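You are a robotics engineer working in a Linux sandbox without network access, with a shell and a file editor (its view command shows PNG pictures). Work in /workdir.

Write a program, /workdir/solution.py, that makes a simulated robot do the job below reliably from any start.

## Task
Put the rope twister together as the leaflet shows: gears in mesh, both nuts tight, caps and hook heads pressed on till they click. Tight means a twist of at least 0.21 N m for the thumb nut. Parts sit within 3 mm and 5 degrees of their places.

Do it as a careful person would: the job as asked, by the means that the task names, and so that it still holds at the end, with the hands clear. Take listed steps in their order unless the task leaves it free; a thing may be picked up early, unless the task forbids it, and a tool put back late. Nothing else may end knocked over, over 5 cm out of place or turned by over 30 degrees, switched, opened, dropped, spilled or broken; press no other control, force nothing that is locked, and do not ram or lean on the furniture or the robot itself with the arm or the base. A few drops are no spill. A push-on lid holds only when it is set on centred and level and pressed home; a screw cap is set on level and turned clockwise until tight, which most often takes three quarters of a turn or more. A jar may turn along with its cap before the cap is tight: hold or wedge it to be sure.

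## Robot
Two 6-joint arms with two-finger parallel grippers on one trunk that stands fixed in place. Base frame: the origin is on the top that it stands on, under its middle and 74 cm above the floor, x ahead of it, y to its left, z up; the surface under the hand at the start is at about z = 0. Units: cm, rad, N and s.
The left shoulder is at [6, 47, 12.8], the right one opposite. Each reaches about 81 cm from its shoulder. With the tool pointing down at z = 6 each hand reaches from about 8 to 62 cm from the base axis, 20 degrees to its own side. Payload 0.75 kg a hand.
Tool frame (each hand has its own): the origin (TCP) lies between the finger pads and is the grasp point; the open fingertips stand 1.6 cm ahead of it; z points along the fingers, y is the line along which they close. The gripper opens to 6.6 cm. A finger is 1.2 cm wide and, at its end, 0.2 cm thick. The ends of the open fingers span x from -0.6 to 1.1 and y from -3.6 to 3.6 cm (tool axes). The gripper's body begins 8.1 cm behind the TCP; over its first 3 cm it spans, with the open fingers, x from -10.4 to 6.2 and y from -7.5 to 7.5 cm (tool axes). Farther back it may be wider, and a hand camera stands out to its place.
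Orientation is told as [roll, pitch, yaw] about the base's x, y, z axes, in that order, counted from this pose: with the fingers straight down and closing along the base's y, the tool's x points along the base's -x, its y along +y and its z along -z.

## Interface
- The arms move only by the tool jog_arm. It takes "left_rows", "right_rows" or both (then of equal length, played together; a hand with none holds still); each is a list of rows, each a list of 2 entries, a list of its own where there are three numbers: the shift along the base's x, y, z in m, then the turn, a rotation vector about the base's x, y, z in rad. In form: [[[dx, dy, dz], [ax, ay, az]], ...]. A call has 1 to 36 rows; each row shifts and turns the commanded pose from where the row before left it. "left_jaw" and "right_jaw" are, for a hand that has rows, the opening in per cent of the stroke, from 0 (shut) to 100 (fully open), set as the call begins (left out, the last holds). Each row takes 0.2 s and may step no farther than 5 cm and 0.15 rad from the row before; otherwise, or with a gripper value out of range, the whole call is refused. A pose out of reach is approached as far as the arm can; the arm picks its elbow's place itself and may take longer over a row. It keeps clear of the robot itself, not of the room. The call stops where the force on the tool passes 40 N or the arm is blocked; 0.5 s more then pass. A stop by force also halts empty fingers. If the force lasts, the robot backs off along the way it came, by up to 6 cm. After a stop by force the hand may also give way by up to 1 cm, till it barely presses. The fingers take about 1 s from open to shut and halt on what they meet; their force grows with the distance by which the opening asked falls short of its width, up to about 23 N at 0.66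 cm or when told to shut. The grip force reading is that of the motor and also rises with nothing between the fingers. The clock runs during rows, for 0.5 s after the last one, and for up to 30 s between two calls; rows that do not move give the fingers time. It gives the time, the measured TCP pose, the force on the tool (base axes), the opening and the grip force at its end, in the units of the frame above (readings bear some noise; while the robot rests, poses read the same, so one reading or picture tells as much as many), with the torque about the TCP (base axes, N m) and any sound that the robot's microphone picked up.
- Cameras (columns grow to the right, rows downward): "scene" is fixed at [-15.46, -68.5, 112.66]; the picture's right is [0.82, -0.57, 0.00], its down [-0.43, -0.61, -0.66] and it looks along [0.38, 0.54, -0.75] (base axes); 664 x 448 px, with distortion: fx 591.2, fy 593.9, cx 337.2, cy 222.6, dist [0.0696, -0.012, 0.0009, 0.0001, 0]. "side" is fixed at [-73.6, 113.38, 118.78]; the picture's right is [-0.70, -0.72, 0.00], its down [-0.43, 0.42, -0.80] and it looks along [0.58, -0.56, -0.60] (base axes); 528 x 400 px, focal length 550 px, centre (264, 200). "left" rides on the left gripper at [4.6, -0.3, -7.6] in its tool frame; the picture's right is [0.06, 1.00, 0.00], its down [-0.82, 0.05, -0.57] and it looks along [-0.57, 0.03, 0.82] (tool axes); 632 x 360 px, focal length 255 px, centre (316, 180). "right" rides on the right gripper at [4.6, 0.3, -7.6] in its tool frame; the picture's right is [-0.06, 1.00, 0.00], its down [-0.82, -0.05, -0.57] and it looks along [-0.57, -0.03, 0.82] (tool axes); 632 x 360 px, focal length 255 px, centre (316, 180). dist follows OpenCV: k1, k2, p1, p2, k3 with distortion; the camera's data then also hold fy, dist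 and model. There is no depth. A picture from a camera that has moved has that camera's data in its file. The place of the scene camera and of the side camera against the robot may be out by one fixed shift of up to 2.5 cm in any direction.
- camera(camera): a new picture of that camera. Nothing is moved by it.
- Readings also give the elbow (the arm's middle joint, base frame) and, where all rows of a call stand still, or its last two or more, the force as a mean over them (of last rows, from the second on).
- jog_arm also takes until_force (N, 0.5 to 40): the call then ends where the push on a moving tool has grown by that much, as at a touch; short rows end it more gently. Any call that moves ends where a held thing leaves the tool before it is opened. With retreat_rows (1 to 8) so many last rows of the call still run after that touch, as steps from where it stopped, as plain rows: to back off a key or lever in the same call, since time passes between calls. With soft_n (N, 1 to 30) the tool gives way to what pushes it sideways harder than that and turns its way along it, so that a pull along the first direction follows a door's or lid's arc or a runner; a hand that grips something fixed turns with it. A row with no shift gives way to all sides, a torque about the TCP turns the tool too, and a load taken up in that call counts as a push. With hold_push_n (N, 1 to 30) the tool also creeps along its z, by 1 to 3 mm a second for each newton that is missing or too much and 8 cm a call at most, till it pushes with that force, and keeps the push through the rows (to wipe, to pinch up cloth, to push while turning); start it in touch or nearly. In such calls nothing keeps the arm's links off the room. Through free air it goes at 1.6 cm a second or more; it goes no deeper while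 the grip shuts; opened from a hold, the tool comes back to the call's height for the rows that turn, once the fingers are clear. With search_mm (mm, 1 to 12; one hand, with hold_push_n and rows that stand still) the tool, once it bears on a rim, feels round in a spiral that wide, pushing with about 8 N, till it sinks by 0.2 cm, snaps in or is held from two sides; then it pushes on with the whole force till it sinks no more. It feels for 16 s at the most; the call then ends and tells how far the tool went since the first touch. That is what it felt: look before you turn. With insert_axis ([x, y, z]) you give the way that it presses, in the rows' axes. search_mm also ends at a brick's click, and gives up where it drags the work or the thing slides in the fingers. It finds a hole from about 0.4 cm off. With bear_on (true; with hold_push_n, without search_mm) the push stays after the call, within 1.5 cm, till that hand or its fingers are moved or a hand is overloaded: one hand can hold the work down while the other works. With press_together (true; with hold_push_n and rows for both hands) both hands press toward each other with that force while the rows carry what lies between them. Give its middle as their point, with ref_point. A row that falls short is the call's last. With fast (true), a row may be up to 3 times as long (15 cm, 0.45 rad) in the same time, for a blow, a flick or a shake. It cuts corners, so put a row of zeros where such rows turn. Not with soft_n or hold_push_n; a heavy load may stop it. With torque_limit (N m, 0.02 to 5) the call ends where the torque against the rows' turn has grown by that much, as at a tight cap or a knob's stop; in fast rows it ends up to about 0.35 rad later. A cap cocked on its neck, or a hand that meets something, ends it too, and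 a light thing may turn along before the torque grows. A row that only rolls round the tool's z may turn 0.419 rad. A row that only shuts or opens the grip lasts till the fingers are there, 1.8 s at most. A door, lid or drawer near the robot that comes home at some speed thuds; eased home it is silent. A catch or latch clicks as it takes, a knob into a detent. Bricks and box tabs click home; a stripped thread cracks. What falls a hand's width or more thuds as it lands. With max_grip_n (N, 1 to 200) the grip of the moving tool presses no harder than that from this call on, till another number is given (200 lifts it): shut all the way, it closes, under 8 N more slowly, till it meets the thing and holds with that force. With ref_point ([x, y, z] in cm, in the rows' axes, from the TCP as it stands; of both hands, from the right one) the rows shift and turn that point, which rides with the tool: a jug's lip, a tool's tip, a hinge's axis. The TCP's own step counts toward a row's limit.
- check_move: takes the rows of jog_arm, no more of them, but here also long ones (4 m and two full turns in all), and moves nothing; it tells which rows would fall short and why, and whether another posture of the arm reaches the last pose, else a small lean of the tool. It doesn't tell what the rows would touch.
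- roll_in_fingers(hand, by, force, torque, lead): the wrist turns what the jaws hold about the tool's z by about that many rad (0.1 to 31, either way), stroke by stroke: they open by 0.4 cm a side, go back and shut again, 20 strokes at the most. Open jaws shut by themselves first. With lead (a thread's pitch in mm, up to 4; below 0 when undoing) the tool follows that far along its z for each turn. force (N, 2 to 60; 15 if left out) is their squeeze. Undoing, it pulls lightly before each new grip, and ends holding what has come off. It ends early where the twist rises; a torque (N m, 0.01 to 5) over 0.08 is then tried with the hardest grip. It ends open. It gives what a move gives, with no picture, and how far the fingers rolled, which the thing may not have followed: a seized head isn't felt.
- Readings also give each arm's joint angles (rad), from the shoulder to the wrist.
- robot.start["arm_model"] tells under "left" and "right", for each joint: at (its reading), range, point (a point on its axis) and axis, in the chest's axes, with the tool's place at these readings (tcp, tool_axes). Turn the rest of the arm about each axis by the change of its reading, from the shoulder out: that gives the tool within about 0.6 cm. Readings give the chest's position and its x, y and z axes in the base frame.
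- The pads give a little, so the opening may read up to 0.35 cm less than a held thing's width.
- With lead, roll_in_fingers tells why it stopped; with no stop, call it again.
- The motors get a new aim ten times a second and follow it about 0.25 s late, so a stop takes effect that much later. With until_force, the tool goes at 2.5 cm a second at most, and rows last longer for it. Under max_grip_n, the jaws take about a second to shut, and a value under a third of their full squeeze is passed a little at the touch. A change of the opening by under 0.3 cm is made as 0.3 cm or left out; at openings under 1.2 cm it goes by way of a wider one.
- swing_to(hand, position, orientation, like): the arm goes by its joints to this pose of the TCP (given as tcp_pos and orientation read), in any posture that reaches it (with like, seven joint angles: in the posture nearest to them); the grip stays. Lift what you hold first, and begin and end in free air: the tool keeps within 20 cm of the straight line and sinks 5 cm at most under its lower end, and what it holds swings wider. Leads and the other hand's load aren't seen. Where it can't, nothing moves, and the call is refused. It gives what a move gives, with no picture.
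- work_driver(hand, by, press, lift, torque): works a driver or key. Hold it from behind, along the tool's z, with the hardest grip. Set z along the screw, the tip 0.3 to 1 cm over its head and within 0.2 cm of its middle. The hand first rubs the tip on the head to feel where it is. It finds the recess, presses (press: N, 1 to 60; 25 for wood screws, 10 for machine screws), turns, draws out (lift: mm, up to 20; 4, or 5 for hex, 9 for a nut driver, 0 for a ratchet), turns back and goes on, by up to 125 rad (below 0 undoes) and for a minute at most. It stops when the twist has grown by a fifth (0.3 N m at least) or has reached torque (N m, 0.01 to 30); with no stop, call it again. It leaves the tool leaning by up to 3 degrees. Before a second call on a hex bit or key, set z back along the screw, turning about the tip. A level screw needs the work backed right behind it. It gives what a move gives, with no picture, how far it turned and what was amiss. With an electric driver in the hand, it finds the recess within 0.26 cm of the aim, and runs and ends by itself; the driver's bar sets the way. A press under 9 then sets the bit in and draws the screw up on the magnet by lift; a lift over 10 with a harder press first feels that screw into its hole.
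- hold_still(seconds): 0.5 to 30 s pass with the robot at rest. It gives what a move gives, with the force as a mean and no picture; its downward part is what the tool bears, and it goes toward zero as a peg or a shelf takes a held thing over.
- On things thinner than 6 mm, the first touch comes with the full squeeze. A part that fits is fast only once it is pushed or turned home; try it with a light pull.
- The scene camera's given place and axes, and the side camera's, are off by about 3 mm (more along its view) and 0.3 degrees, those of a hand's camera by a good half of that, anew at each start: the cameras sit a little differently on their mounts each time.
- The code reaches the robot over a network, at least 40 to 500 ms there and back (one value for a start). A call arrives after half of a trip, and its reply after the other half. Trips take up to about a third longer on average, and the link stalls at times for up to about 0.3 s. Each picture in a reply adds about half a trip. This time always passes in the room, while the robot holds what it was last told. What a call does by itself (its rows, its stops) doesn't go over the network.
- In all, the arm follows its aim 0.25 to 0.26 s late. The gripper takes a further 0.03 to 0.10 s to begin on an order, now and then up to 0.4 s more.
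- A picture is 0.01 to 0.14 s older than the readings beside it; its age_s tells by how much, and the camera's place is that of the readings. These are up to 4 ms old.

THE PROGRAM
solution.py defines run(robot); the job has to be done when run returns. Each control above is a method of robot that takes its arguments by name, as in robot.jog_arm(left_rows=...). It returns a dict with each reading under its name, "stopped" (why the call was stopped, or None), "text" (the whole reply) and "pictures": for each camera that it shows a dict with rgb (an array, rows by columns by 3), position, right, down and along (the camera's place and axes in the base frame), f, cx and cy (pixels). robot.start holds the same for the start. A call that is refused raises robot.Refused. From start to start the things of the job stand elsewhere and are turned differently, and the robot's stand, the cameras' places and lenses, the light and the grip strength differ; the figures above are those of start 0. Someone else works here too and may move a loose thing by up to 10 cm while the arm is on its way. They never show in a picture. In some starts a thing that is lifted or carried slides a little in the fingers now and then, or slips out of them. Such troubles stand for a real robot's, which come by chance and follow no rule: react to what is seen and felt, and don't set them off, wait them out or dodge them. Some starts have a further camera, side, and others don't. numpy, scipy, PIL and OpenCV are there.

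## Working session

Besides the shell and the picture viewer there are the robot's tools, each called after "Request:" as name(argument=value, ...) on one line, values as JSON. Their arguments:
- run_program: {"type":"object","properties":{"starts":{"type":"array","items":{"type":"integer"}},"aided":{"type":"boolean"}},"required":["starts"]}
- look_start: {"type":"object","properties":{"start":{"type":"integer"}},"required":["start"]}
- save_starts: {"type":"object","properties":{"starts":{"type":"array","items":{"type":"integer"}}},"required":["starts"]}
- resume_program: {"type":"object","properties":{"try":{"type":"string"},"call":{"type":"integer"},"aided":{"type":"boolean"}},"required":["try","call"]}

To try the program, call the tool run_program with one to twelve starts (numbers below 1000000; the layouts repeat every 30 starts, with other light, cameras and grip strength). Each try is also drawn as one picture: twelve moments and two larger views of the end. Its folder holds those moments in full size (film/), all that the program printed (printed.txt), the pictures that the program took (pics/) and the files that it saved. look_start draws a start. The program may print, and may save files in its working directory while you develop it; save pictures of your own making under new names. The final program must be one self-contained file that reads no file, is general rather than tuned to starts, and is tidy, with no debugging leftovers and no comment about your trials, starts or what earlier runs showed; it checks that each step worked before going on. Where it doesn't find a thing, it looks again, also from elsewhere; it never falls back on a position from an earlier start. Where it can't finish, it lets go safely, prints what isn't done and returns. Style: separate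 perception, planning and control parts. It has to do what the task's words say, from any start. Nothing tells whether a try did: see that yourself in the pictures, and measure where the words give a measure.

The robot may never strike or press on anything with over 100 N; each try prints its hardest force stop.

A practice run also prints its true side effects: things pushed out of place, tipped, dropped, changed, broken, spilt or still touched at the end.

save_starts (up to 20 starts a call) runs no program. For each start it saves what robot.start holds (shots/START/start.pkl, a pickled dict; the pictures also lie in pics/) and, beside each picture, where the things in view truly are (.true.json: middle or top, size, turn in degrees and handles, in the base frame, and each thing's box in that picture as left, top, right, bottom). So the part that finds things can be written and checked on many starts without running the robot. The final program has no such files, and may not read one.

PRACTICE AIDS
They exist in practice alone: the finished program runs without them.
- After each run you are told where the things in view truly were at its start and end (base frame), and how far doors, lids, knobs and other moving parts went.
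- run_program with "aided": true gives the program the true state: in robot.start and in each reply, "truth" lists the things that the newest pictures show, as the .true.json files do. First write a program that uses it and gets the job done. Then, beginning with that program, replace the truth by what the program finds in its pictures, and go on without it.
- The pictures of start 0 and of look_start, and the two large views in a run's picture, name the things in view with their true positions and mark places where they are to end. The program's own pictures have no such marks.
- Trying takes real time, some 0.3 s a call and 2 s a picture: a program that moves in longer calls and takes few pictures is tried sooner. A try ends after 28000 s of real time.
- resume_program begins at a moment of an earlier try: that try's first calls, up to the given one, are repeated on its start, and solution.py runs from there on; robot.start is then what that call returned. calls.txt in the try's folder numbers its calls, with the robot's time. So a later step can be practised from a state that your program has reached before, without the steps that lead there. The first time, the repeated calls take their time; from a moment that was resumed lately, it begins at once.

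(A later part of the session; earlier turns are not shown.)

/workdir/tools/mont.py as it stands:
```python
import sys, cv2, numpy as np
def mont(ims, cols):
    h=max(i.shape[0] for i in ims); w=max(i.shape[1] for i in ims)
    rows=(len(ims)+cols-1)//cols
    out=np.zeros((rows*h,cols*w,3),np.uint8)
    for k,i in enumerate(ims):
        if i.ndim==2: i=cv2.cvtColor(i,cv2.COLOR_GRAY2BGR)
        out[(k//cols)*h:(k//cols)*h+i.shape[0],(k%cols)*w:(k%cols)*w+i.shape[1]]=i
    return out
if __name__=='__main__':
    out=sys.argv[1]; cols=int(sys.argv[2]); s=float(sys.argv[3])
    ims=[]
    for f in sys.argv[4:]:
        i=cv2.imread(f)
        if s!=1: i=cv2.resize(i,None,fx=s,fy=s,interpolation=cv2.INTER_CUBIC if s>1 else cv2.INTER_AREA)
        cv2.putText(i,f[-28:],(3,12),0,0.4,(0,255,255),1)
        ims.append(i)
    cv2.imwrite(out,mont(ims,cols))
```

View /workdir/tmp/m.png

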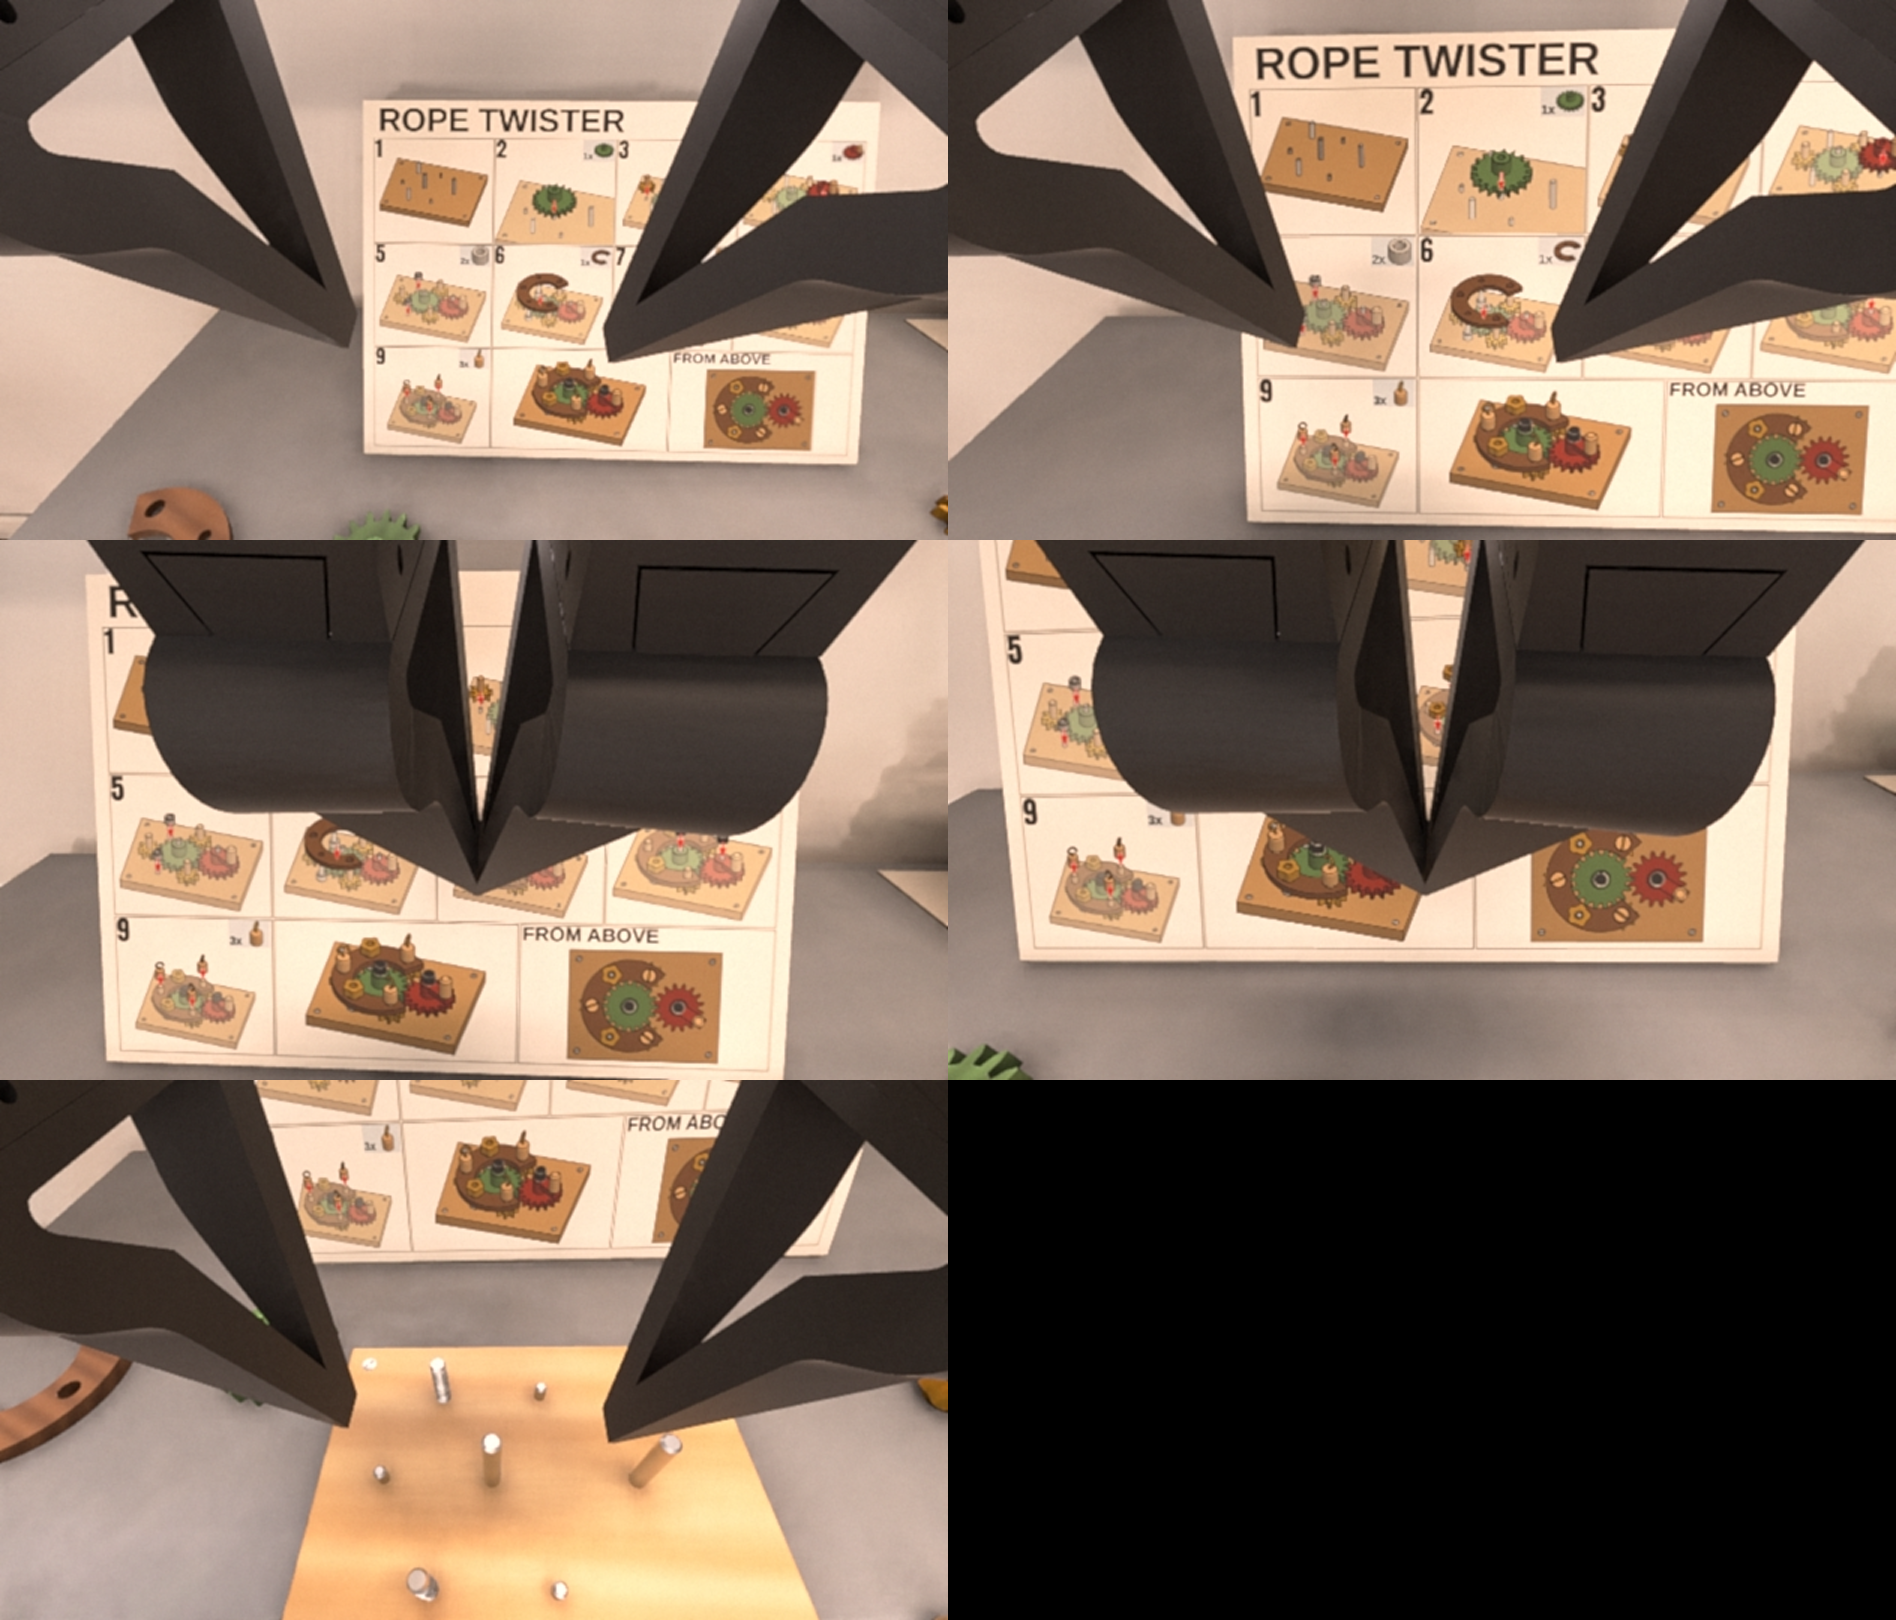

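```bash
cd /workdir
cat > tools/dev.py <<'EOF'
import numpy as np, os, sys, time, pickle
from scipy.spatial.transform import Rotation as Rot
R0=np.diag([-1.,1,-1])
class Dev:
    def __init__(s,robot):
        s.r=robot; s.last=robot.start; s.log=[('start',{},robot.start,None)]
        s.cmd={h:[np.array(s.last[h+'_tcp_pos']),Rot.from_euler('xyz',s.last[h+'_orientation'])] for h in ('left','right')}
    def call(s,name,**kw):
        t=time.time()
        a=getattr(s.r,name)(**kw)
        a['real']=time.time()-t
        if 'left_tcp_pos' in a: s.last=a
        s.log.append((name,kw,a,{h:(c[0].copy(),c[1].as_euler('xyz')) for h,c in s.cmd.items()}))
        return a
    def rel(s,h,d,rv=(0,0,0),n=None,jaw=None,still=0,step=3,**kw):
        d=np.array(d,float); rv=np.array(rv,float)
        if n is None: n=int(max(np.ceil(np.linalg.norm(d)/step),np.ceil(np.linalg.norm(rv)/0.12),1))
        rows=[[list(d/n/100),list(rv/n)]]*n+[[[0,0,0],[0,0,0]]]*still
        kw[h+'_rows']=rows
        if jaw is not None: kw[h+'_jaw']=jaw
        s.cmd[h]=[s.cmd[h][0]+d,Rot.from_rotvec(rv)*s.cmd[h][1]]
        return s.call('jog_arm',**kw)
    def go(s,h,p,o,**kw):
        r=o if isinstance(o,Rot) else Rot.from_euler('xyz',o)
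        return s.rel(h,np.array(p,float)-s.cmd[h][0],(r*s.cmd[h][1].inv()).as_rotvec(),**kw)
    def cam(s,c):
        return s.call('camera',camera=c)
    def show(s,h,tag=''):
        a=s.last
        print(tag,'t',a['t'],'cmd',np.round(s.cmd[h][0],2),'err',np.round(np.array(a[h+'_tcp_pos'])-s.cmd[h][0],2),'rot',np.round((Rot.from_euler('xyz',a[h+'_orientation'])*s.cmd[h][1].inv()).as_rotvec(),3),'F',a[h+'_force'],'op',a[h+'_opening'],a['stopped'] or '')
    def save(s):
        pickle.dump(s.log,open('log.pkl','wb'))
EOF
cat > solution.py <<'EOF'
import sys; sys.path.insert(0,'/workdir/tools')
from dev import *
def run(robot):
    d=Dev(robot); h='left'
    d.go('right',[30,-30,25],[0,0,0])
    d.go(h,[33,15,16],[0,0,0]); d.show(h,'go')
    for i in range(3): d.rel(h,[0,0,0],n=2); d.show(h,'still')
    d.call('hold_still',seconds=3); d.show(h,'hold')
    for ax in range(3):
        for sg in (1,-1,-1,1):
            for i in range(6):
                v=np.zeros(3); v[ax]=0.1*sg
                d.rel(h,v,n=1); d.show(h,f'ax{ax} {sg}')
    for n in (1,2,5,15):
        for sg in (-1,1):
            d.rel(h,[0,0,4*sg],n=n); d.show(h,f'z n{n} {sg}')
            d.rel(h,[0,0,0],n=3); d.show(h,'still')
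    for n in (1,5):
      for ax in (0,1):
        for sg in (-1,1):
            v=np.zeros(3); v[ax]=4*sg
            d.rel(h,v,n=n); d.show(h,f'ax{ax} n{n} {sg}')
            d.rel(h,[0,0,0],n=3); d.show(h,'still')
    print(np.mean([l[2].get('real',0) for l in d.log]))
    d.save()
EOF
```

```text
(no output)
```

Request:
run_program(starts=[0])

```text
start 0: the program ran to its end; ended at 118 s after 110 calls; force stops 0; side effects: none; picture: runs/004_start0/film.png
truly, at the start (base frame, cm): centre gear middle [43.3, 28.7, 1.7], turned -22.0 degrees; crank gear middle [15.3, -5.4, 3.2], turned 108.0 degrees; horseshoe plate middle [41.5, 44.6, 0.5], turned 70.0 degrees; small gear middle [14.5, 14.4, 2.0], turned -165.0 degrees; small gear middle [50.2, -22.9, 2.0], turned 91.0 degrees; small gear middle [47.1, -14.8, 2.0], turned -169.0 degrees; plate spacer middle [14.9, 22.3, 0.7], turned 126.0 degrees; plate spacer middle [22.6, 12.3, 0.7], turned -148.0 degrees; hook head middle [27.5, 36.1, 2.1], turned 37.0 degrees; hook head middle [28.6, -4.0, 2.1], turned 110.0 degrees; hook head middle [25.3, 30.3, 2.1], turned -17.0 degrees; thumb nut middle [21.5, 6.9, 0.9], turned -101.0 degrees; axle cap middle [16.9, -16.6, 0.8], turned 61.0 degrees; thumb nut middle [39.8, -10.7, 0.9], turned 122.0 degrees; axle cap middle [42.1, -18.8, 0.8], turned -101.0 degrees; rope twister leaflet middle [61.5, 10.7, 13.3], turned -90.0 degrees
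truly, at the end (base frame, cm): centre gear middle [43.3, 28.7, 1.7], turned -22.0 degrees; crank gear middle [15.3, -5.4, 3.2], turned 108.0 degrees; horseshoe plate middle [41.5, 44.6, 0.5], turned 70.0 degrees; small gear middle [14.5, 14.4, 2.0], turned -165.0 degrees; small gear middle [50.2, -22.9, 2.0], turned 91.0 degrees; small gear middle [47.1, -14.8, 2.0], turned -169.0 degrees; plate spacer middle [14.9, 22.3, 0.7], turned 126.0 degrees; plate spacer middle [22.6, 12.3, 0.7], turned -148.0 degrees; hook head middle [27.5, 36.1, 2.1], turned 37.0 degrees; hook head middle [28.6, -4.0, 2.1], turned 110.0 degrees; hook head middle [25.3, 30.3, 2.1], turned -17.0 degrees; thumb nut middle [21.5, 6.9, 0.9], turned -101.0 degrees; axle cap middle [16.9, -16.6, 0.8], turned 61.0 degrees; thumb nut middle [39.8, -10.7, 0.9], turned 122.0 degrees; axle cap middle [42.1, -18.8, 0.8], turned -101.0 degrees; guide bridge middle [31.5, -30.8, 1.1], turned -90.0 degrees

z n5 1 t 86.7 cmd [33. 15. 16.] err [-0.26  0.16 -1.13] rot [ 0.021  0.014 -0.002] F [-1.1, 1.8, -4.3] op 6.59 
still t 88.0 cmd [33. 15. 16.] err [-0.27  0.15 -1.08] rot [ 0.021  0.014 -0.002] F [-1.4, 2.4, -4.1] op 6.59 
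z n15 -1 t 91.6 cmd [33. 15. 12.] err [-0.22  0.05  0.44] rot [-0.007 -0.009 -0.003] F [1.0, -1.7, 3.2] op 6.59 
still t 92.9 cmd [33. 15. 12.] err [-0.22  0.06  0.39] rot [-0.005 -0.009 -0.004] F [0.1, -0.7, 3.1] op 6.59 
z n15 1 t 96.5 cmd [33. 15. 16.] err [-0.28  0.19 -1.2 ] rot [ 0.021  0.014 -0.002] F [-0.6, 1.8, -4.6] op 6.59 
still t 97.8 cmd [33. 15. 16.] err [-0.23  0.17 -1.1 ] rot [ 0.019  0.012 -0.001] F [-1.2, 1.6, -3.9] op 6.59 
ax0 n1 -1 t 98.6 cmd [29. 15. 16.] err [ 0.14  0.03 -0.88] rot [ 0.021  0.012 -0.001] F [6.2, -7.5, 1.9] op 6.59 
still t 99.9 cmd [29. 15. 16.] err [ 0.01  0.07 -0.94] rot [ 0.023  0.012 -0.002] F [6.2, -8.7, 1.4] op 6.59 
ax0 n1 1 t 100.7 cmd [33. 15. 16.] err [-0.6   0.16  0.04] rot [-0.    -0.005 -0.003] F [-5.4, 6.1, -2.3] op 6.59 
still t 102.0 cmd [33. 15. 16.] err [-0.43  0.17  0.07] rot [-0.    -0.005 -0.003] F [-5.8, 6.8, -2.7] op 6.59 
ax1 n1 -1 t 102.8 cmd [33. 11. 16.] err [-0.3   0.43  0.09] rot [-0.    -0.003 -0.001] F [-5.4, 7.8, -3.1] op 6.59 
still t 104.1 cmd [33. 11. 16.] err [-0.25  0.32  0.06] rot [-0.    -0.003 -0.001] F [-4.9, 9.2, -3.5] op 6.59 
ax1 n1 1 t 105.0 cmd [33. 15. 16.] err [-0.14 -0.27 -1.04] rot [ 0.023  0.014 -0.003] F [6.5, -9.1, 0.5] op 6.59 
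still t 106.2 cmd [33. 15. 16.] err [-0.19 -0.16 -1.09] rot [ 0.023  0.014 -0.003] F [6.3, -7.7, 2.1] op 6.59 
ax0 n5 -1 t 107.9 cmd [29. 15. 16.] err [ 0.02  0.05 -0.96] rot [ 0.023  0.012 -0.002] F [6.2, -8.0, 0.9] op 6.59 
still t 109.1 cmd [29. 15. 16.] err [-0.02  0.04 -0.95] rot [ 0.023  0.012 -0.002] F [5.5, -6.2, 0.0] op 6.59 
ax0 n5 1 t 110.8 cmd [33. 15. 16.] err [-0.41  0.21  0.04] rot [-0.    -0.005 -0.004] F [-5.9, 7.3, -3.4] op 6.59 
still t 112.0 cmd [33. 15. 16.] err [-0.38  0.2   0.06] rot [-0.    -0.005 -0.004] F [-7.1, 6.3, -2.9] op 6.59 
ax1 n5 -1 t 113.7 cmd [33. 11. 16.] err [-0.17  0.29 -0.03] rot [-0.    -0.003 -0.002] F [-7.2, 9.1, -2.9] op 6.59 
still t 115.0 cmd [33. 11. 16.] err [-0.17  0.25 -0.02] rot [-0.    -0.003 -0.004] F [-6.0, 7.9, -2.7] op 6.59 
ax1 n5 1 t 116.7 cmd [33. 15. 16.] err [-0.15 -0.12 -1.06] rot [ 0.022  0.014 -0.003] F [7.1, -7.7, 1.3] op 6.59 
still t 118.0 cmd [33. 15. 16.] err [-0.17 -0.04 -1.09] rot [ 0.022  0.014 -0.003] F [6.5, -9.2, 1.5] op 6.59 
0.3970764950589017
```

```bash
cd /workdir; cut -c1-150 runs/004_start0/printed.txt | sed 's/  */ /g; s/ op 6.59//; s/cmd \[[^]]*\]//'
```

```text
go t 4.5  err [-0.2 0.22 0.47] rot [-0.005 -0.002 -0.004] F [-1.2, 1.7, 3.0] 
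still t 5.5  err [-0.21 0.18 0.42] rot [-0.005 -0.002 -0.004] F [-1.8, 2.5, 1.7] 
still t 6.6  err [-0.19 0.18 0.38] rot [-0.004 -0.002 -0.004] F [-0.7, 3.3, 1.5] 
still t 7.8  err [-0.19 0.17 0.36] rot [-0.004 -0.002 -0.004] F [-1.2, 1.8, 0.1] 
hold t 11.4  err [-0.22 0.17 0.29] rot [-0.004 -0.002 -0.004] F [-2.0, 2.3, 0.7] 
ax0 1 t 12.3  err [-0.32 0.14 0.24] rot [-0.002 0. -0.004] F [-3.7, 4.5, -0.9] 
ax0 1 t 13.2  err [-0.41 0.13 0.23] rot [-0.002 0. -0.004] F [-3.1, 3.0, 0.1] 
ax0 1 t 14.0  err [-0.49 0.15 0.09] rot [ 0. 0.002 -0.004] F [-5.1, 5.1, -1.1] 
ax0 1 t 14.9  err [-0.48 0.22 0.1 ] rot [ 0. 0.002 -0.004] F [-4.3, 4.8, -0.9] 
ax0 1 t 15.7  err [-0.42 0.15 0.07] rot [ 0. 0. -0.004] F [-6.3, 7.4, -3.2] 
ax0 1 t 16.6  err [-0.41 0.21 0.06] rot [ 0. 0. -0.004] F [-6.8, 6.3, -2.7] 
ax0 -1 t 17.5  err [-0.29 0.2 0.08] rot [-0.002 0. -0.004] F [-4.9, 5.4, -2.2] 
ax0 -1 t 18.3  err [-0.18 0.19 0.08] rot [-0.002 0. -0.004] F [-3.5, 3.1, -0.1] 
ax0 -1 t 19.2  err [-0.08 0.19 0.08] rot [-0.002 0. -0.004] F [-1.8, 2.2, 0.8] 
ax0 -1 t 20.0  err [-0.06 0.14 0.09] rot [-0.002 0. -0.004] F [1.0, -0.4, 1.8] 
ax0 -1 t 20.9  err [0.03 0.14 0.07] rot [ 0. 0. -0.004] F [2.0, -0.8, 2.3] 
ax0 -1 t 21.7  err [-0.07 0.04 -0.09] rot [ 0.002 0.002 -0.002] F [3.5, -4.2, 2.9] 
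ax0 -1 t 22.6  err [-0.09 0.07 -0.2 ] rot [ 0.005 0.002 -0.002] F [2.6, -3.9, 3.8] 
ax0 -1 t 23.5  err [-0.01 0.08 -0.23] rot [ 0.005 0.003 -0.002] F [3.6, -4.1, 2.8] 
ax0 -1 t 24.3  err [-0.02 0.08 -0.32] rot [ 0.007 0.005 -0.002] F [4.9, -5.0, 1.5] 
ax0 -1 t 25.2  err [-0.06 0.02 -0.37] rot [ 0.009 0.005 -0.002] F [4.3, -5.3, 2.9] 
ax0 -1 t 26.0  err [-0.03 0.06 -0.5 ] rot [ 0.01 0.007 -0.002] F [5.1, -4.9, 2.7] 
ax0 -1 t 26.9  err [ 0. 0.06 -0.55] rot [ 0.012 0.007 -0.002] F [5.5, -5.6, 2.2] 
ax0 1 t 27.8  err [-0.11 0.06 -0.56] rot [ 0.012 0.009 -0.002] F [2.3, -2.2, 1.2] 
ax0 1 t 28.6  err [-0.22 0.07 -0.56] rot [ 0.012 0.007 -0.002] F [1.8, -2.6, -0.3] 
ax0 1 t 29.5  err [-0.31 0.07 -0.55] rot [ 0.012 0.007 -0.002] F [0.3, -1.2, -1.3] 
ax0 1 t 30.3  err [-0.4 0.07 -0.54] rot [ 0.012 0.007 -0.004] F [-2.4, 1.4, -2.3] 
ax0 1 t 31.2  err [-0.43 0.14 -0.53] rot [ 0.01 0.007 -0.004] F [-1.1, 1.0, -2.0] 
ax0 1 t 32.0  err [-0.42 0.18 -0.49] rot [ 0.01 0.007 -0.004] F [-4.8, 4.2, -3.5] 
ax1 1 t 32.9  err [-0.41 0.08 -0.47] rot [ 0.01 0.005 -0.003] F [-1.3, 2.1, -2.8] 
ax1 1 t 33.8  err [-0.29 0.06 -0.46] rot [ 0.009 0.005 -0.003] F [0.0, -1.2, 0.6] 
ax1 1 t 34.6  err [-0.25 -0.01 -0.46] rot [ 0.009 0.005 -0.003] F [3.3, -4.3, 1.6] 
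ax1 1 t 35.5  err [-0.22 -0.07 -0.46] rot [ 0.01 0.005 -0.003] F [2.1, -3.2, 2.2] 
ax1 1 t 36.3  err [-0.23 -0.12 -0.51] rot [ 0.01 0.007 -0.003] F [4.2, -6.1, 2.0] 
ax1 1 t 37.2  err [-0.19 -0.11 -0.64] rot [ 0.012 0.007 -0.003] F [4.5, -6.1, 1.7] 
ax1 -1 t 38.0  err [-0.19 0. -0.64] rot [ 0.012 0.007 -0.003] F [2.5, -1.9, -0.1] 
ax1 -1 t 38.9  err [-0.19 0.11 -0.63] rot [ 0.012 0.007 -0.003] F [-1.0, 1.0, -1.3] 
ax1 -1 t 39.7  err [-0.19 0.2 -0.61] rot [ 0.012 0.007 -0.003] F [-1.3, 2.2, -2.8] 
ax1 -1 t 40.6  err [-0.18 0.26 -0.58] rot [ 0.01 0.007 -0.002] F [-3.4, 4.2, -3.1] 
ax1 -1 t 41.4  err [-0.2 0.31 -0.51] rot [ 0.009 0.005 -0.002] F [-3.6, 5.4, -3.4] 
ax1 -1 t 42.3  err [-0.19 0.34 -0.39] rot [ 0.009 0.004 -0.002] F [-4.5, 4.8, -3.7] 
ax1 -1 t 43.2  err [-0.19 0.38 -0.35] rot [ 0.007 0.004 -0.002] F [-5.1, 6.4, -2.4] 
ax1 -1 t 44.0  err [-0.21 0.35 -0.21] rot [ 0.006 0.002 -0.002] F [-5.0, 6.3, -3.9] 
ax1 -1 t 44.9  err [-0.21 0.4 -0.15] rot [ 0.004 -0. -0.002] F [-5.0, 6.2, -4.0] 
ax1 -1 t 45.7  err [-0.2 0.37 0. ] rot [-0. -0.002 -0.002] F [-4.5, 7.2, -1.9] 
ax1 -1 t 46.6  err [-0.24 0.4 0. ] rot [-0. -0.003 -0.002] F [-5.6, 8.1, -2.4] 
ax1 -1 t 47.4  err [-0.26 0.36 0.11] rot [-0. -0.003 -0.002] F [-5.5, 7.3, -2.3] 
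ax1 1 t 48.3  err [-0.25 0.24 0.08] rot [-0. -0.003 -0.002] F [-5.8, 6.9, -2.8] 
ax1 1 t 49.1  err [-0.24 0.13 0.09] rot [-0. -0.003 -0.002] F [-3.4, 3.3, -0.6] 
ax1 1 t 50.0  err [-0.24 0.03 0.09] rot [-0. -0.003 -0.002] F [-0.2, 0.0, 1.4] 
ax1 1 t 50.9  err [-0.25 -0.03 0.01] rot [-0. -0.002 -0.004] F [3.4, -3.8, 3.3] 
ax1 1 t 51.7  err [-0.24 -0.08 -0.06] rot [ 0.004 -0. -0.004] F [3.6, -4.1, 2.7] 
ax1 1 t 52.6  err [-0.22 -0.01 -0.17] rot [ 0.005 0.002 -0.004] F [2.6, -4.4, 2.7] 
ax2 1 t 53.4  err [-0.22 0. -0.28] rot [ 0.005 0.002 -0.004] F [0.9, -1.6, 2.2] 
ax2 1 t 54.3  err [-0.22 0.01 -0.38] rot [ 0.005 0.002 -0.004] F [0.3, 0.7, -0.5] 
ax2 1 t 55.1  err [-0.26 0.08 -0.48] rot [ 0.009 0.004 -0.002] F [-1.2, 2.0, -2.4] 
ax2 1 t 56.0  err [-0.25 0.09 -0.57] rot [ 0.009 0.004 -0.002] F [-1.1, 2.0, -1.9] 
ax2 1 t 56.9  err [-0.29 0.12 -0.67] rot [ 0.012 0.007 -0.002] F [-3.4, 3.6, -4.0] 
ax2 1 t 57.7  err [-0.31 0.15 -0.73] rot [ 0.012 0.007 -0.002] F [-3.1, 4.0, -5.1] 
ax2 -1 t 58.6  err [-0.3 0.15 -0.59] rot [ 0.012 0.007 -0.002] F [-2.0, 2.2, -2.0] 
ax2 -1 t 59.5  err [-0.29 0.14 -0.47] rot [ 0.012 0.007 -0.002] F [-0.3, 1.1, -0.7] 
ax2 -1 t 60.4  err [-0.23 0.1 -0.35] rot [ 0.009 0.005 -0.002] F [0.9, -2.5, 0.7] 
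ax2 -1 t 61.2  err [-0.2 0.07 -0.25] rot [ 0.007 0.004 -0.002] F [0.4, -1.1, 1.5] 
ax2 -1 t 62.1  err [-0.18 0. -0.19] rot [ 0.005 0.002 -0.001] F [2.8, -4.7, 2.8] 
ax2 -1 t 62.9  err [-0.18 0.01 -0.11] rot [ 0.005 0.002 -0.001] F [2.2, -2.9, 2.3] 
ax2 -1 t 63.8  err [-0.15 -0.02 -0.03] rot [ 0.004 -0. -0.001] F [3.7, -3.7, 3.1] 
ax2 -1 t 64.7  err [-0.18 0.04 -0.08] rot [ 0.005 -0. -0.001] F [2.5, -3.3, 3.0] 
ax2 -1 t 65.5  err [-0.17 0.03 -0. ] rot [ 0.004 -0. -0.001] F [2.3, -2.7, 1.7] 
ax2 -1 t 66.4  err [-0.15 -0.01 0.05] rot [ 0.002 -0.002 -0.002] F [2.1, -3.5, 3.0] 
ax2 -1 t 67.2  err [-0.14 0.01 0.05] rot [ 0.002 -0.002 -0.002] F [2.3, -3.3, 2.5] 
ax2 -1 t 68.1  err [-0.17 0.03 0.05] rot [ 0.004 -0.002 -0.002] F [3.5, -3.4, 3.0] 
ax2 1 t 68.9  err [-0.18 0.04 -0.07] rot [ 0.004 -0.002 -0.002] F [3.6, -4.1, 2.8] 
ax2 1 t 69.8  err [-0.18 0.05 -0.18] rot [ 0.004 -0. -0.002] F [-1.3, 1.4, -0.2] 
ax2 1 t 70.6  err [-0.21 0.09 -0.27] rot [ 0.005 -0. -0.002] F [-1.3, 2.4, -1.6] 
ax2 1 t 71.5  err [-0.24 0.12 -0.36] rot [ 0.007 0.002 -0.002] F [-1.7, 1.0, -2.7] 
ax2 1 t 72.3  err [-0.25 0.13 -0.45] rot [ 0.007 0.004 -0.002] F [-3.0, 3.7, -3.0] 
ax2 1 t 73.2  err [-0.31 0.18 -0.55] rot [ 0.011 0.005 -0.002] F [-3.4, 3.1, -4.3] 
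z n1 -1 t 74.0  err [-0.18 0. 0.68] rot [-0.007 -0.009 -0.004] F [0.3, -0.4, 3.2] 
still t 75.3  err [-0.21 0.05 0.47] rot [-0.007 -0.009 -0.004] F [0.2, -0.4, 3.8] 
z n1 1 t 76.2  err [-0.29 0.21 -1.21] rot [ 0.021 0.014 -0.002] F [-1.4, 2.1, -4.0] 
still t 77.4  err [-0.25 0.18 -1.01] rot [ 0.021 0.014 -0.002] F [-1.2, 2.0, -3.5] 
z n2 -1 t 78.5  err [-0.19 0.02 0.63] rot [-0.007 -0.01 -0.004] F [2.1, -0.8, 3.8] 
still t 79.7  err [-0.19 0.02 0.52] rot [-0.007 -0.008 -0.004] F [1.3, -0.6, 3.5] 
z n2 1 t 80.8  err [-0.25 0.16 -1.12] rot [ 0.019 0.012 -0.002] F [-1.5, 1.7, -5.0] 
still t 82.0  err [-0.24 0.15 -1.02] rot [ 0.019 0.012 -0.002] F [-0.2, 2.4, -4.4] 
z n5 -1 t 83.8  err [-0.16 -0.01 0.6 ] rot [-0.007 -0.01 -0.004] F [0.3, -1.4, 3.6] 
still t 85.0  err [-0.2 0.04 0.44] rot [-0.005 -0.009 -0.003] F [0.2, -1.6, 3.1] 
z n5 1 t 86.7  err [-0.26 0.16 -1.13] rot [ 0.021 0.014 -0.002] F [-1.1, 1.8, -4.3] 
still t 88.0  err [-0.27 0.15 -1.08] rot [ 0.021 0.014 -0.002] F [-1.4, 2.4, -4.1] 
z n15 -1 t 91.6  err [-0.22 0.05 0.44] rot [-0.007 -0.009 -0.003] F [1.0, -1.7, 3.2] 
still t 92.9  err [-0.22 0.06 0.39] rot [-0.005 -0.009 -0.004] F [0.1, -0.7, 3.1] 
z n15 1 t 96.5  err [-0.28 0.19 -1.2 ] rot [ 0.021 0.014 -0.002] F [-0.6, 1.8, -4.6] 
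still t 97.8  err [-0.23 0.17 -1.1 ] rot [ 0.019 0.012 -0.001] F [-1.2, 1.6, -3.9] 
ax0 n1 -1 t 98.6  err [ 0.14 0.03 -0.88] rot [ 0.021 0.012 -0.001] F [6.2, -7.5, 1.9] 
still t 99.9  err [ 0.01 0.07 -0.94] rot [ 0.023 0.012 -0.002] F [6.2, -8.7, 1.4] 
ax0 n1 1 t 100.7  err [-0.6 0.16 0.04] rot [-0. -0.005 -0.003] F [-5.4, 6.1, -2.3] 
still t 102.0  err [-0.43 0.17 0.07] rot [-0. -0.005 -0.003] F [-5.8, 6.8, -2.7] 
ax1 n1 -1 t 102.8  err [-0.3 0.43 0.09] rot [-0. -0.003 -0.001] F [-5.4, 7.8, -3.1] 
still t 104.1  err [-0.25 0.32 0.06] rot [-0. -0.003 -0.001] F [-4.9, 9.2, -3.5] 
ax1 n1 1 t 105.0  err [-0.14 -0.27 -1.04] rot [ 0.023 0.014 -0.003] F [6.5, -9.1, 0.5] 
still t 106.2  err [-0.19 -0.16 -1.09] rot [ 0.023 0.014 -0.003] F [6.3, -7.7, 2.1] 
ax0 n5 -1 t 107.9  err [ 0.02 0.05 -0.96] rot [ 0.023 0.012 -0.002] F [6.2, -8.0, 0.9] 
still t 109.1  err [-0.02 0.04 -0.95] rot [ 0.023 0.012 -0.002] F [5.5, -6.2, 0.0] 
ax0 n5 1 t 110.8  err [-0.41 0.21 0.04] rot [-0. -0.005 -0.004] F [-5.9, 7.3, -3.4] 
still t 112.0  err [-0.38 0.2 0.06] rot [-0. -0.005 -0.004] F [-7.1, 6.3, -2.9] 
ax1 n5 -1 t 113.7  err [-0.17 0.29 -0.03] rot [-0. -0.003 -0.002] F [-7.2, 9.1, -2.9] 
still t 115.0  err [-0.17 0.25 -0.02] rot [-0. -0.003 -0.004] F [-6.0, 7.9, -2.7] 
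ax1 n5 1 t 116.7  err [-0.15 -0.12 -1.06] rot [ 0.022 0.014 -0.003] F [7.1, -7.7, 1.3] 
still t 118.0  err [-0.17 -0.04 -1.09] rot [ 0.022 0.014 -0.003] F [6.5, -9.2, 1.5] 
0.3970764950589017
```

```bash
cd /workdir; cat > tools/kin.py <<'EOF'
import numpy as np
from scipy.spatial.transform import Rotation as Rot
R0=np.diag([-1.,1,-1])
J=[0,1,3,4,5,6]
def expm(v):
    t=np.linalg.norm(v)
    if t<1e-12: return np.eye(3)
    k=v/t; K=np.array([[0,-k[2],k[1]],[k[2],0,-k[0]],[-k[1],k[0],0]])
    return np.eye(3)+np.sin(t)*K+(1-np.cos(t))*K@K
def logm(R): return Rot.from_matrix(R).as_rotvec()
class Kin:
    def __init__(s,start,h):
        m=start['arm_model'][h]; c=np.array([0,0,12.8])
        s.at=np.array(m['at'])[J]; s.pt=np.array(m['point'])[J]+c; s.ax=np.array(m['axis'])[J]
        s.ax/=np.linalg.norm(s.ax,axis=1)[:,None]
        s.tcp=np.array(m['tcp'])+c; s.R=Rot.from_matrix(np.array(m['tool_axes']).T).as_matrix()
        s.range=np.array(m['range'])[J]
    def fk(s,q,full=False):
        R=np.eye(3); t=np.zeros(3); P=[];A=[]
        for i in range(6):
            P.append(R@s.pt[i]+t); A.append(R@s.ax[i])
            Ri=expm(s.ax[i]*(q[i]-s.at[i]))
            t=R@(s.pt[i]-Ri@s.pt[i])+t; R=R@Ri
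        p=R@s.tcp+t; Rt=R@s.R
        if full:
            P=np.array(P);A=np.array(A)
            return p,Rt,np.vstack([np.cross(A,p-P).T,A.T]),P,A
        return p,Rt
    def ik(s,p,R,q):
        q=np.array(q,float)
        for _ in range(50):
            p0,R0_,Jc,_,_=s.fk(q,True)
            e=np.r_[p-p0,logm(R@R0_.T)]
            if np.abs(e).max()<1e-7: break
            dq=np.linalg.solve(Jc,e); q+=dq*min(1,0.3/np.abs(dq).max())
        return q
def rot(o): return Rot.from_euler('xyz',o).as_matrix()@R0
EOF
python3 - <<'EOF'
import sys,pickle; sys.path.insert(0,'tools')
from kin import *
np.set_printoptions(precision=1,suppress=True,linewidth=200)
L=pickle.load(open('runs/004_start0/log.pkl','rb'))
k=Kin(L[0][2],'left')
for i,(n,kw,a,c) in enumerate(L[2:]):
    qr=np.array(a['left_joint angles'])[J]
    qc=k.ik(c['left'][0],rot(c['left'][1]),qr)
    qp=k.ik(np.array(a['left_tcp_pos']),rot(a['left_orientation']),qr)
    if i<42 or 76<i<90: print(i,'cmd',(qc-[0.87,.25,1.5,0,1.35,.87])*1000,'read-cmd',(qr-qc)*1000,'pose-read',(qp-qr)*1000)
EOF
```

```text
0 cmd [ -0.1 -33.1  16.1   0.6  59.2  -1. ] read-cmd [ -0.9 -15.9   7.9   1.4   4.8  -3. ] pose-read [ 0.3  0.1 -1.5  0.3 -0.5 -1.8]
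1 cmd [ -0.1 -33.1  16.1   0.6  59.2  -1. ] read-cmd [ -0.9 -15.9   7.9   1.4   2.8  -3. ] pose-read [ 1.1  1.1 -1.3  0.3  0.2 -1. ]
2 cmd [ -0.1 -33.1  16.1   0.6  59.2  -1. ] read-cmd [  1.1 -14.9   7.9   1.4   2.8  -3. ] pose-read [-0.9  1.3 -1.6 -0.3  0.1 -0.9]
3 cmd [ -0.1 -33.1  16.1   0.6  59.2  -1. ] read-cmd [  1.1 -14.9   7.9   1.4   2.8  -3. ] pose-read [-0.8  1.6 -1.4 -0.3 -0.4 -0.8]
4 cmd [ -0.1 -33.1  16.1   0.6  59.2  -1. ] read-cmd [  1.1 -12.9   7.9   1.4   0.8  -3. ] pose-read [-0.2 -0.6  1.3 -0.3 -0.9 -0.2]
5 cmd [ -1.9 -31.   13.1   0.6  60.1  -2.8] read-cmd [  2.9 -13.   10.9   1.4  -0.1  -1.2] pose-read [ 0.1  0.3 -1.  -0.1  1.4  0.1]
6 cmd [ -3.7 -28.8  10.    0.6  61.   -4.6] read-cmd [  4.7 -15.2  14.    1.4  -1.    0.6] pose-read [ 0.1  0.8 -1.4 -0.1  1.3  0.1]
7 cmd [ -5.6 -26.7   7.    0.6  61.9  -6.4] read-cmd [  6.6 -14.3  17.    1.4  -1.9   2.4] pose-read [-0.7  0.3 -0.3  0.1  0.4 -0.8]
8 cmd [ -7.4 -24.5   3.9   0.6  62.8  -8.2] read-cmd [  4.4 -16.5  18.1   1.4  -2.8   0.2] pose-read [0.2 0.9 0.6 0.1 1.  0.1]
9 cmd [ -9.2 -22.3   0.8   0.6  63.7 -10. ] read-cmd [  5.2 -12.7  17.2   1.4  -3.7   0. ] pose-read [ 0.1 -0.6 -0.7 -1.4  0.5  1.3]
10 cmd [-11.  -20.1  -2.3   0.6  64.6 -11.8] read-cmd [  3.  -14.9  19.3   1.4  -4.6  -1.2] pose-read [ 1.2  0.3 -0.7 -1.4  0.5  1.3]
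11 cmd [ -9.2 -22.3   0.8   0.6  63.7 -10. ] read-cmd [  1.2 -12.7  16.2   1.4  -3.7  -3. ] pose-read [ 0.4 -0.1 -0.8 -0.1 -0.5  0.3]
12 cmd [ -7.4 -24.5   3.9   0.6  62.8  -8.2] read-cmd [ -0.6 -10.5  11.1   1.4  -2.8  -4.8] pose-read [ 0.3  0.3  0.6 -0.1 -0.3  0.3]
13 cmd [ -5.6 -26.7   7.    0.6  61.9  -6.4] read-cmd [-2.4 -8.3  8.   1.4 -1.9 -6.6] pose-read [ 0.3  0.3  0.6 -0.1 -0.3  0.3]
14 cmd [ -3.7 -28.8  10.    0.6  61.   -4.6] read-cmd [-2.3 -6.2  5.   1.4 -1.  -5.4] pose-read [ 0.6 -0.2  1.  -0.1 -0.2 -0.5]
15 cmd [ -1.9 -31.   13.1   0.6  60.1  -2.8] read-cmd [-2.1 -4.   1.9  1.4 -0.1 -7.2] pose-read [-0.6  0.7  0.4 -1.4  1.1  0.5]
16 cmd [ -0.1 -33.1  16.1   0.6  59.2  -1. ] read-cmd [ 1.1 -1.9  3.9 -0.6 -1.2 -2. ] pose-read [-0.6  1.7 -0.6  0.8  0.9  0.6]
17 cmd [  1.7 -35.3  19.2   0.6  58.3   0.9] read-cmd [ 1.3  0.3  5.8 -0.6 -1.3 -1.9] pose-read [ 0.1  0.5 -0.2 -1.1 -0.1  1.5]
18 cmd [  3.6 -37.4  22.2   0.6  57.4   2.7] read-cmd [-0.6  2.4  2.8 -0.6 -0.4 -3.7] pose-read [-0.   0.4  0.9 -0.4 -0.5  1.3]
19 cmd [  5.4 -39.6  25.2   0.6  56.5   4.5] read-cmd [-1.4  4.6  3.8 -0.6  0.5 -1.5] pose-read [ 0.9  0.5 -0.1 -0.1 -0.7 -0.9]
20 cmd [  7.2 -41.7  28.2   0.6  55.6   6.4] read-cmd [ 0.8  6.7  2.8 -0.6  1.4 -0.4] pose-read [ 1.   0.4 -0.2 -1.4 -0.9  0.4]
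21 cmd [  9.1 -43.8  31.1   0.6  54.8   8.2] read-cmd [ 0.9  8.8  4.9 -0.6 -1.8 -2.2] pose-read [-0.8 -0.  -0.3 -0.4  0.6  0.5]
22 cmd [ 10.9 -45.9  34.1   0.6  53.9  10.1] read-cmd [ 0.1 10.9  3.9 -2.6 -0.9 -2.1] pose-read [ 0.1 -0.2 -0.3  0.3  0.3  0.6]
23 cmd [  9.1 -43.8  31.1   0.6  54.8   8.2] read-cmd [ 1.9  8.8  6.9 -2.6 -1.8 -0.2] pose-read [-0.4  0.5 -1.   1.8  1.6 -0.2]
24 cmd [  7.2 -41.7  28.2   0.6  55.6   6.4] read-cmd [ 3.8  6.7 10.8 -2.6 -2.6  1.6] pose-read [ 0.3 -0.8 -0.1  0.3 -0.2  0.8]
25 cmd [  5.4 -39.6  25.2   0.6  56.5   4.5] read-cmd [ 5.6  4.6 13.8 -2.6 -3.5  3.5] pose-read [ 0.1 -0.6 -0.7  0.3  0.2  0.7]
26 cmd [  3.6 -37.4  22.2   0.6  57.4   2.7] read-cmd [ 7.4  2.4 15.8 -2.6 -4.4  5.3] pose-read [-0.  -0.5 -0.2  0.3  0.5 -1.5]
27 cmd [  1.7 -35.3  19.2   0.6  58.3   0.9] read-cmd [ 6.3  0.3 18.8 -2.6 -5.3  3.1] pose-read [-0.  -1.9  1.4  1.5 -1.2 -0.7]
28 cmd [ -0.1 -33.1  16.1   0.6  59.2  -1. ] read-cmd [ 6.1 -1.9 21.9 -2.6 -6.2  4. ] pose-read [-0.6 -0.8 -1.5  1.5  0.6 -2.3]
29 cmd [ -1.6 -35.7  19.7   0.6  58.1  -2.5] read-cmd [ 5.6  0.7 16.3 -2.6 -5.1  5.5] pose-read [ 1.9 -1.6  0.9 -0.1 -0.3 -0.5]
30 cmd [ -3.2 -38.2  23.3   0.6  57.1  -4. ] read-cmd [ 6.2  3.2 12.7 -2.6 -4.1  3. ] pose-read [-0.8 -1.6  0.6  0.6 -0.8 -0.4]
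31 cmd [ -4.8 -40.8  26.9   0.6  56.   -5.6] read-cmd [ 5.8  5.8  9.1 -2.6 -3.   2.6] pose-read [-0.  -1.5  0.5  0.5 -0.7  0.4]
32 cmd [ -6.3 -43.3  30.4   0.6  55.   -7.2] read-cmd [ 5.3  6.3  5.6 -2.6 -2.   3.2] pose-read [ 1.1  0.6  0.3 -0.1  0.1  0.7]
33 cmd [ -7.9 -45.8  34.    0.6  54.   -8.7] read-cmd [ 6.9  8.8  4.  -2.6 -1.   4.7] pose-read [-0.2  0.3  0.5  1.4 -0.5 -0.9]
34 cmd [ -9.4 -48.3  37.5   0.6  53.  -10.3] read-cmd [ 5.4 11.3  5.5 -2.6 -2.   2.3] pose-read [ 1.   0.2  0.   0.1 -1.4  1.5]
35 cmd [ -7.9 -45.8  34.    0.6  54.   -8.7] read-cmd [ 3.9  8.8  9.  -2.6 -4.   0.7] pose-read [ 0.8 -0.1  0.4  0.1 -0.5  1.4]
36 cmd [ -6.3 -43.3  30.4   0.6  55.   -7.2] read-cmd [ 2.3  6.3 12.6 -2.6 -5.  -0.8] pose-read [ 0.6 -0.4  0.5  0.1 -0.3  1.2]
37 cmd [ -4.8 -40.8  26.9   0.6  56.   -5.6] read-cmd [ 0.8  3.8 16.1 -2.6 -5.  -2.4] pose-read [ 0.8 -0.3 -0.4  0.1 -0.6  1.4]
38 cmd [ -3.2 -38.2  23.3   0.6  57.1  -4. ] read-cmd [ 0.2  1.2 17.7 -2.6 -6.1 -2. ] pose-read [-0.4 -0.2  0.6  1.4 -1.1 -0.1]
39 cmd [ -1.6 -35.7  19.7   0.6  58.1  -2.5] read-cmd [-1.4 -1.3 19.3 -2.6 -7.1 -1.5] pose-read [ 1.2 -1.2  1.5  0.5 -1.1 -0.3]
40 cmd [ -0.1 -33.1  16.1   0.6  59.2  -1. ] read-cmd [-0.9 -3.9 19.9 -2.6 -6.2 -3. ] pose-read [ 0.4 -0.3 -0.7 -0.2  0.7  1.1]
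41 cmd [  1.4 -30.6  12.5   0.6  60.2   0.6] read-cmd [-0.4 -6.4 21.5 -2.6 -7.2 -3.6] pose-read [-1.2 -0.1 -0.5  1.1  0.6  0.1]
77 cmd [ -0.1  -3.4 110.4   0.6 -64.8  -1. ] read-cmd [  4.1 -17.6   2.6  -2.6   2.8   2. ] pose-read [ 0.3  0.6 -1.7  0.1  2.  -1. ]
78 cmd [ -0.1  -3.4 110.4   0.6 -64.8  -1. ] read-cmd [  4.1 -16.6   7.6  -2.6  -2.2   2. ] pose-read [ 0.1 -0.3  0.6  0.1 -0.2 -1.2]
79 cmd [ -0.1 -33.1  16.1   0.6  59.2  -1. ] read-cmd [  3.1  12.1  22.9  -2.6 -11.2   2. ] pose-read [ 0.3  0.3  0.7 -0.3  0.3 -0.2]
80 cmd [ -0.1 -33.1  16.1   0.6  59.2  -1. ] read-cmd [ 3.1 12.1 17.9 -2.6 -6.2  2. ] pose-read [ 0.1  0.6 -1.5 -0.3  2.2 -0.4]
81 cmd [ -0.1  -3.4 110.4   0.6 -64.8  -1. ] read-cmd [  4.1 -17.6   3.6  -2.6   0.8   2. ] pose-read [ 0.6 -0.   0.  -0.7  1.4 -0.5]
82 cmd [ -0.1  -3.4 110.4   0.6 -64.8  -1. ] read-cmd [  4.1 -16.6   5.6  -2.6   0.8   2. ] pose-read [-0.2  0.8 -0.8  0.9 -0.4 -1.7]
83 cmd [ -0.1 -33.1  16.1   0.6  59.2  -1. ] read-cmd [ 3.1 12.1 21.9 -2.6 -9.2  2. ] pose-read [ 0.5 -0.1 -0.9 -0.5 -1.6  0.1]
84 cmd [ -0.1 -33.1  16.1   0.6  59.2  -1. ] read-cmd [ 3.1 12.1 17.9 -2.6 -8.2  2. ] pose-read [ 0.4 -0.3 -0.1 -0.5  0.7  0. ]
85 cmd [ -0.1  -3.4 110.4   0.6 -64.8  -1. ] read-cmd [  4.1 -16.6   2.6  -2.6   0.8   2. ] pose-read [ 0.5  0.6 -0.3 -0.7  1.  -0.6]
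86 cmd [ -0.1  -3.4 110.4   0.6 -64.8  -1. ] read-cmd [  4.1 -16.6   7.6  -2.6  -0.2   2. ] pose-read [ 0.7  1.4 -0.8 -1.2 -1.   0.8]
87 cmd [ -0.1 -33.1  16.1   0.6  59.2  -1. ] read-cmd [ 3.1 13.1 19.9 -2.6 -8.2  2. ] pose-read [ 0.5  0.6 -1.  -0.3  0.6  0.1]
88 cmd [ -0.1 -33.1  16.1   0.6  59.2  -1. ] read-cmd [ 3.1 12.1 17.9 -2.6 -8.2  2. ] pose-read [ 0.9  1.4 -0.3 -0.3  2.1  0.4]
89 cmd [ -0.1  -3.4 110.4   0.6 -64.8  -1. ] read-cmd [  4.1 -16.6   9.6  -2.6  -4.2   2. ] pose-read [ 0.3 -0.3 -0.5  0.1  0.8  0. ]
```

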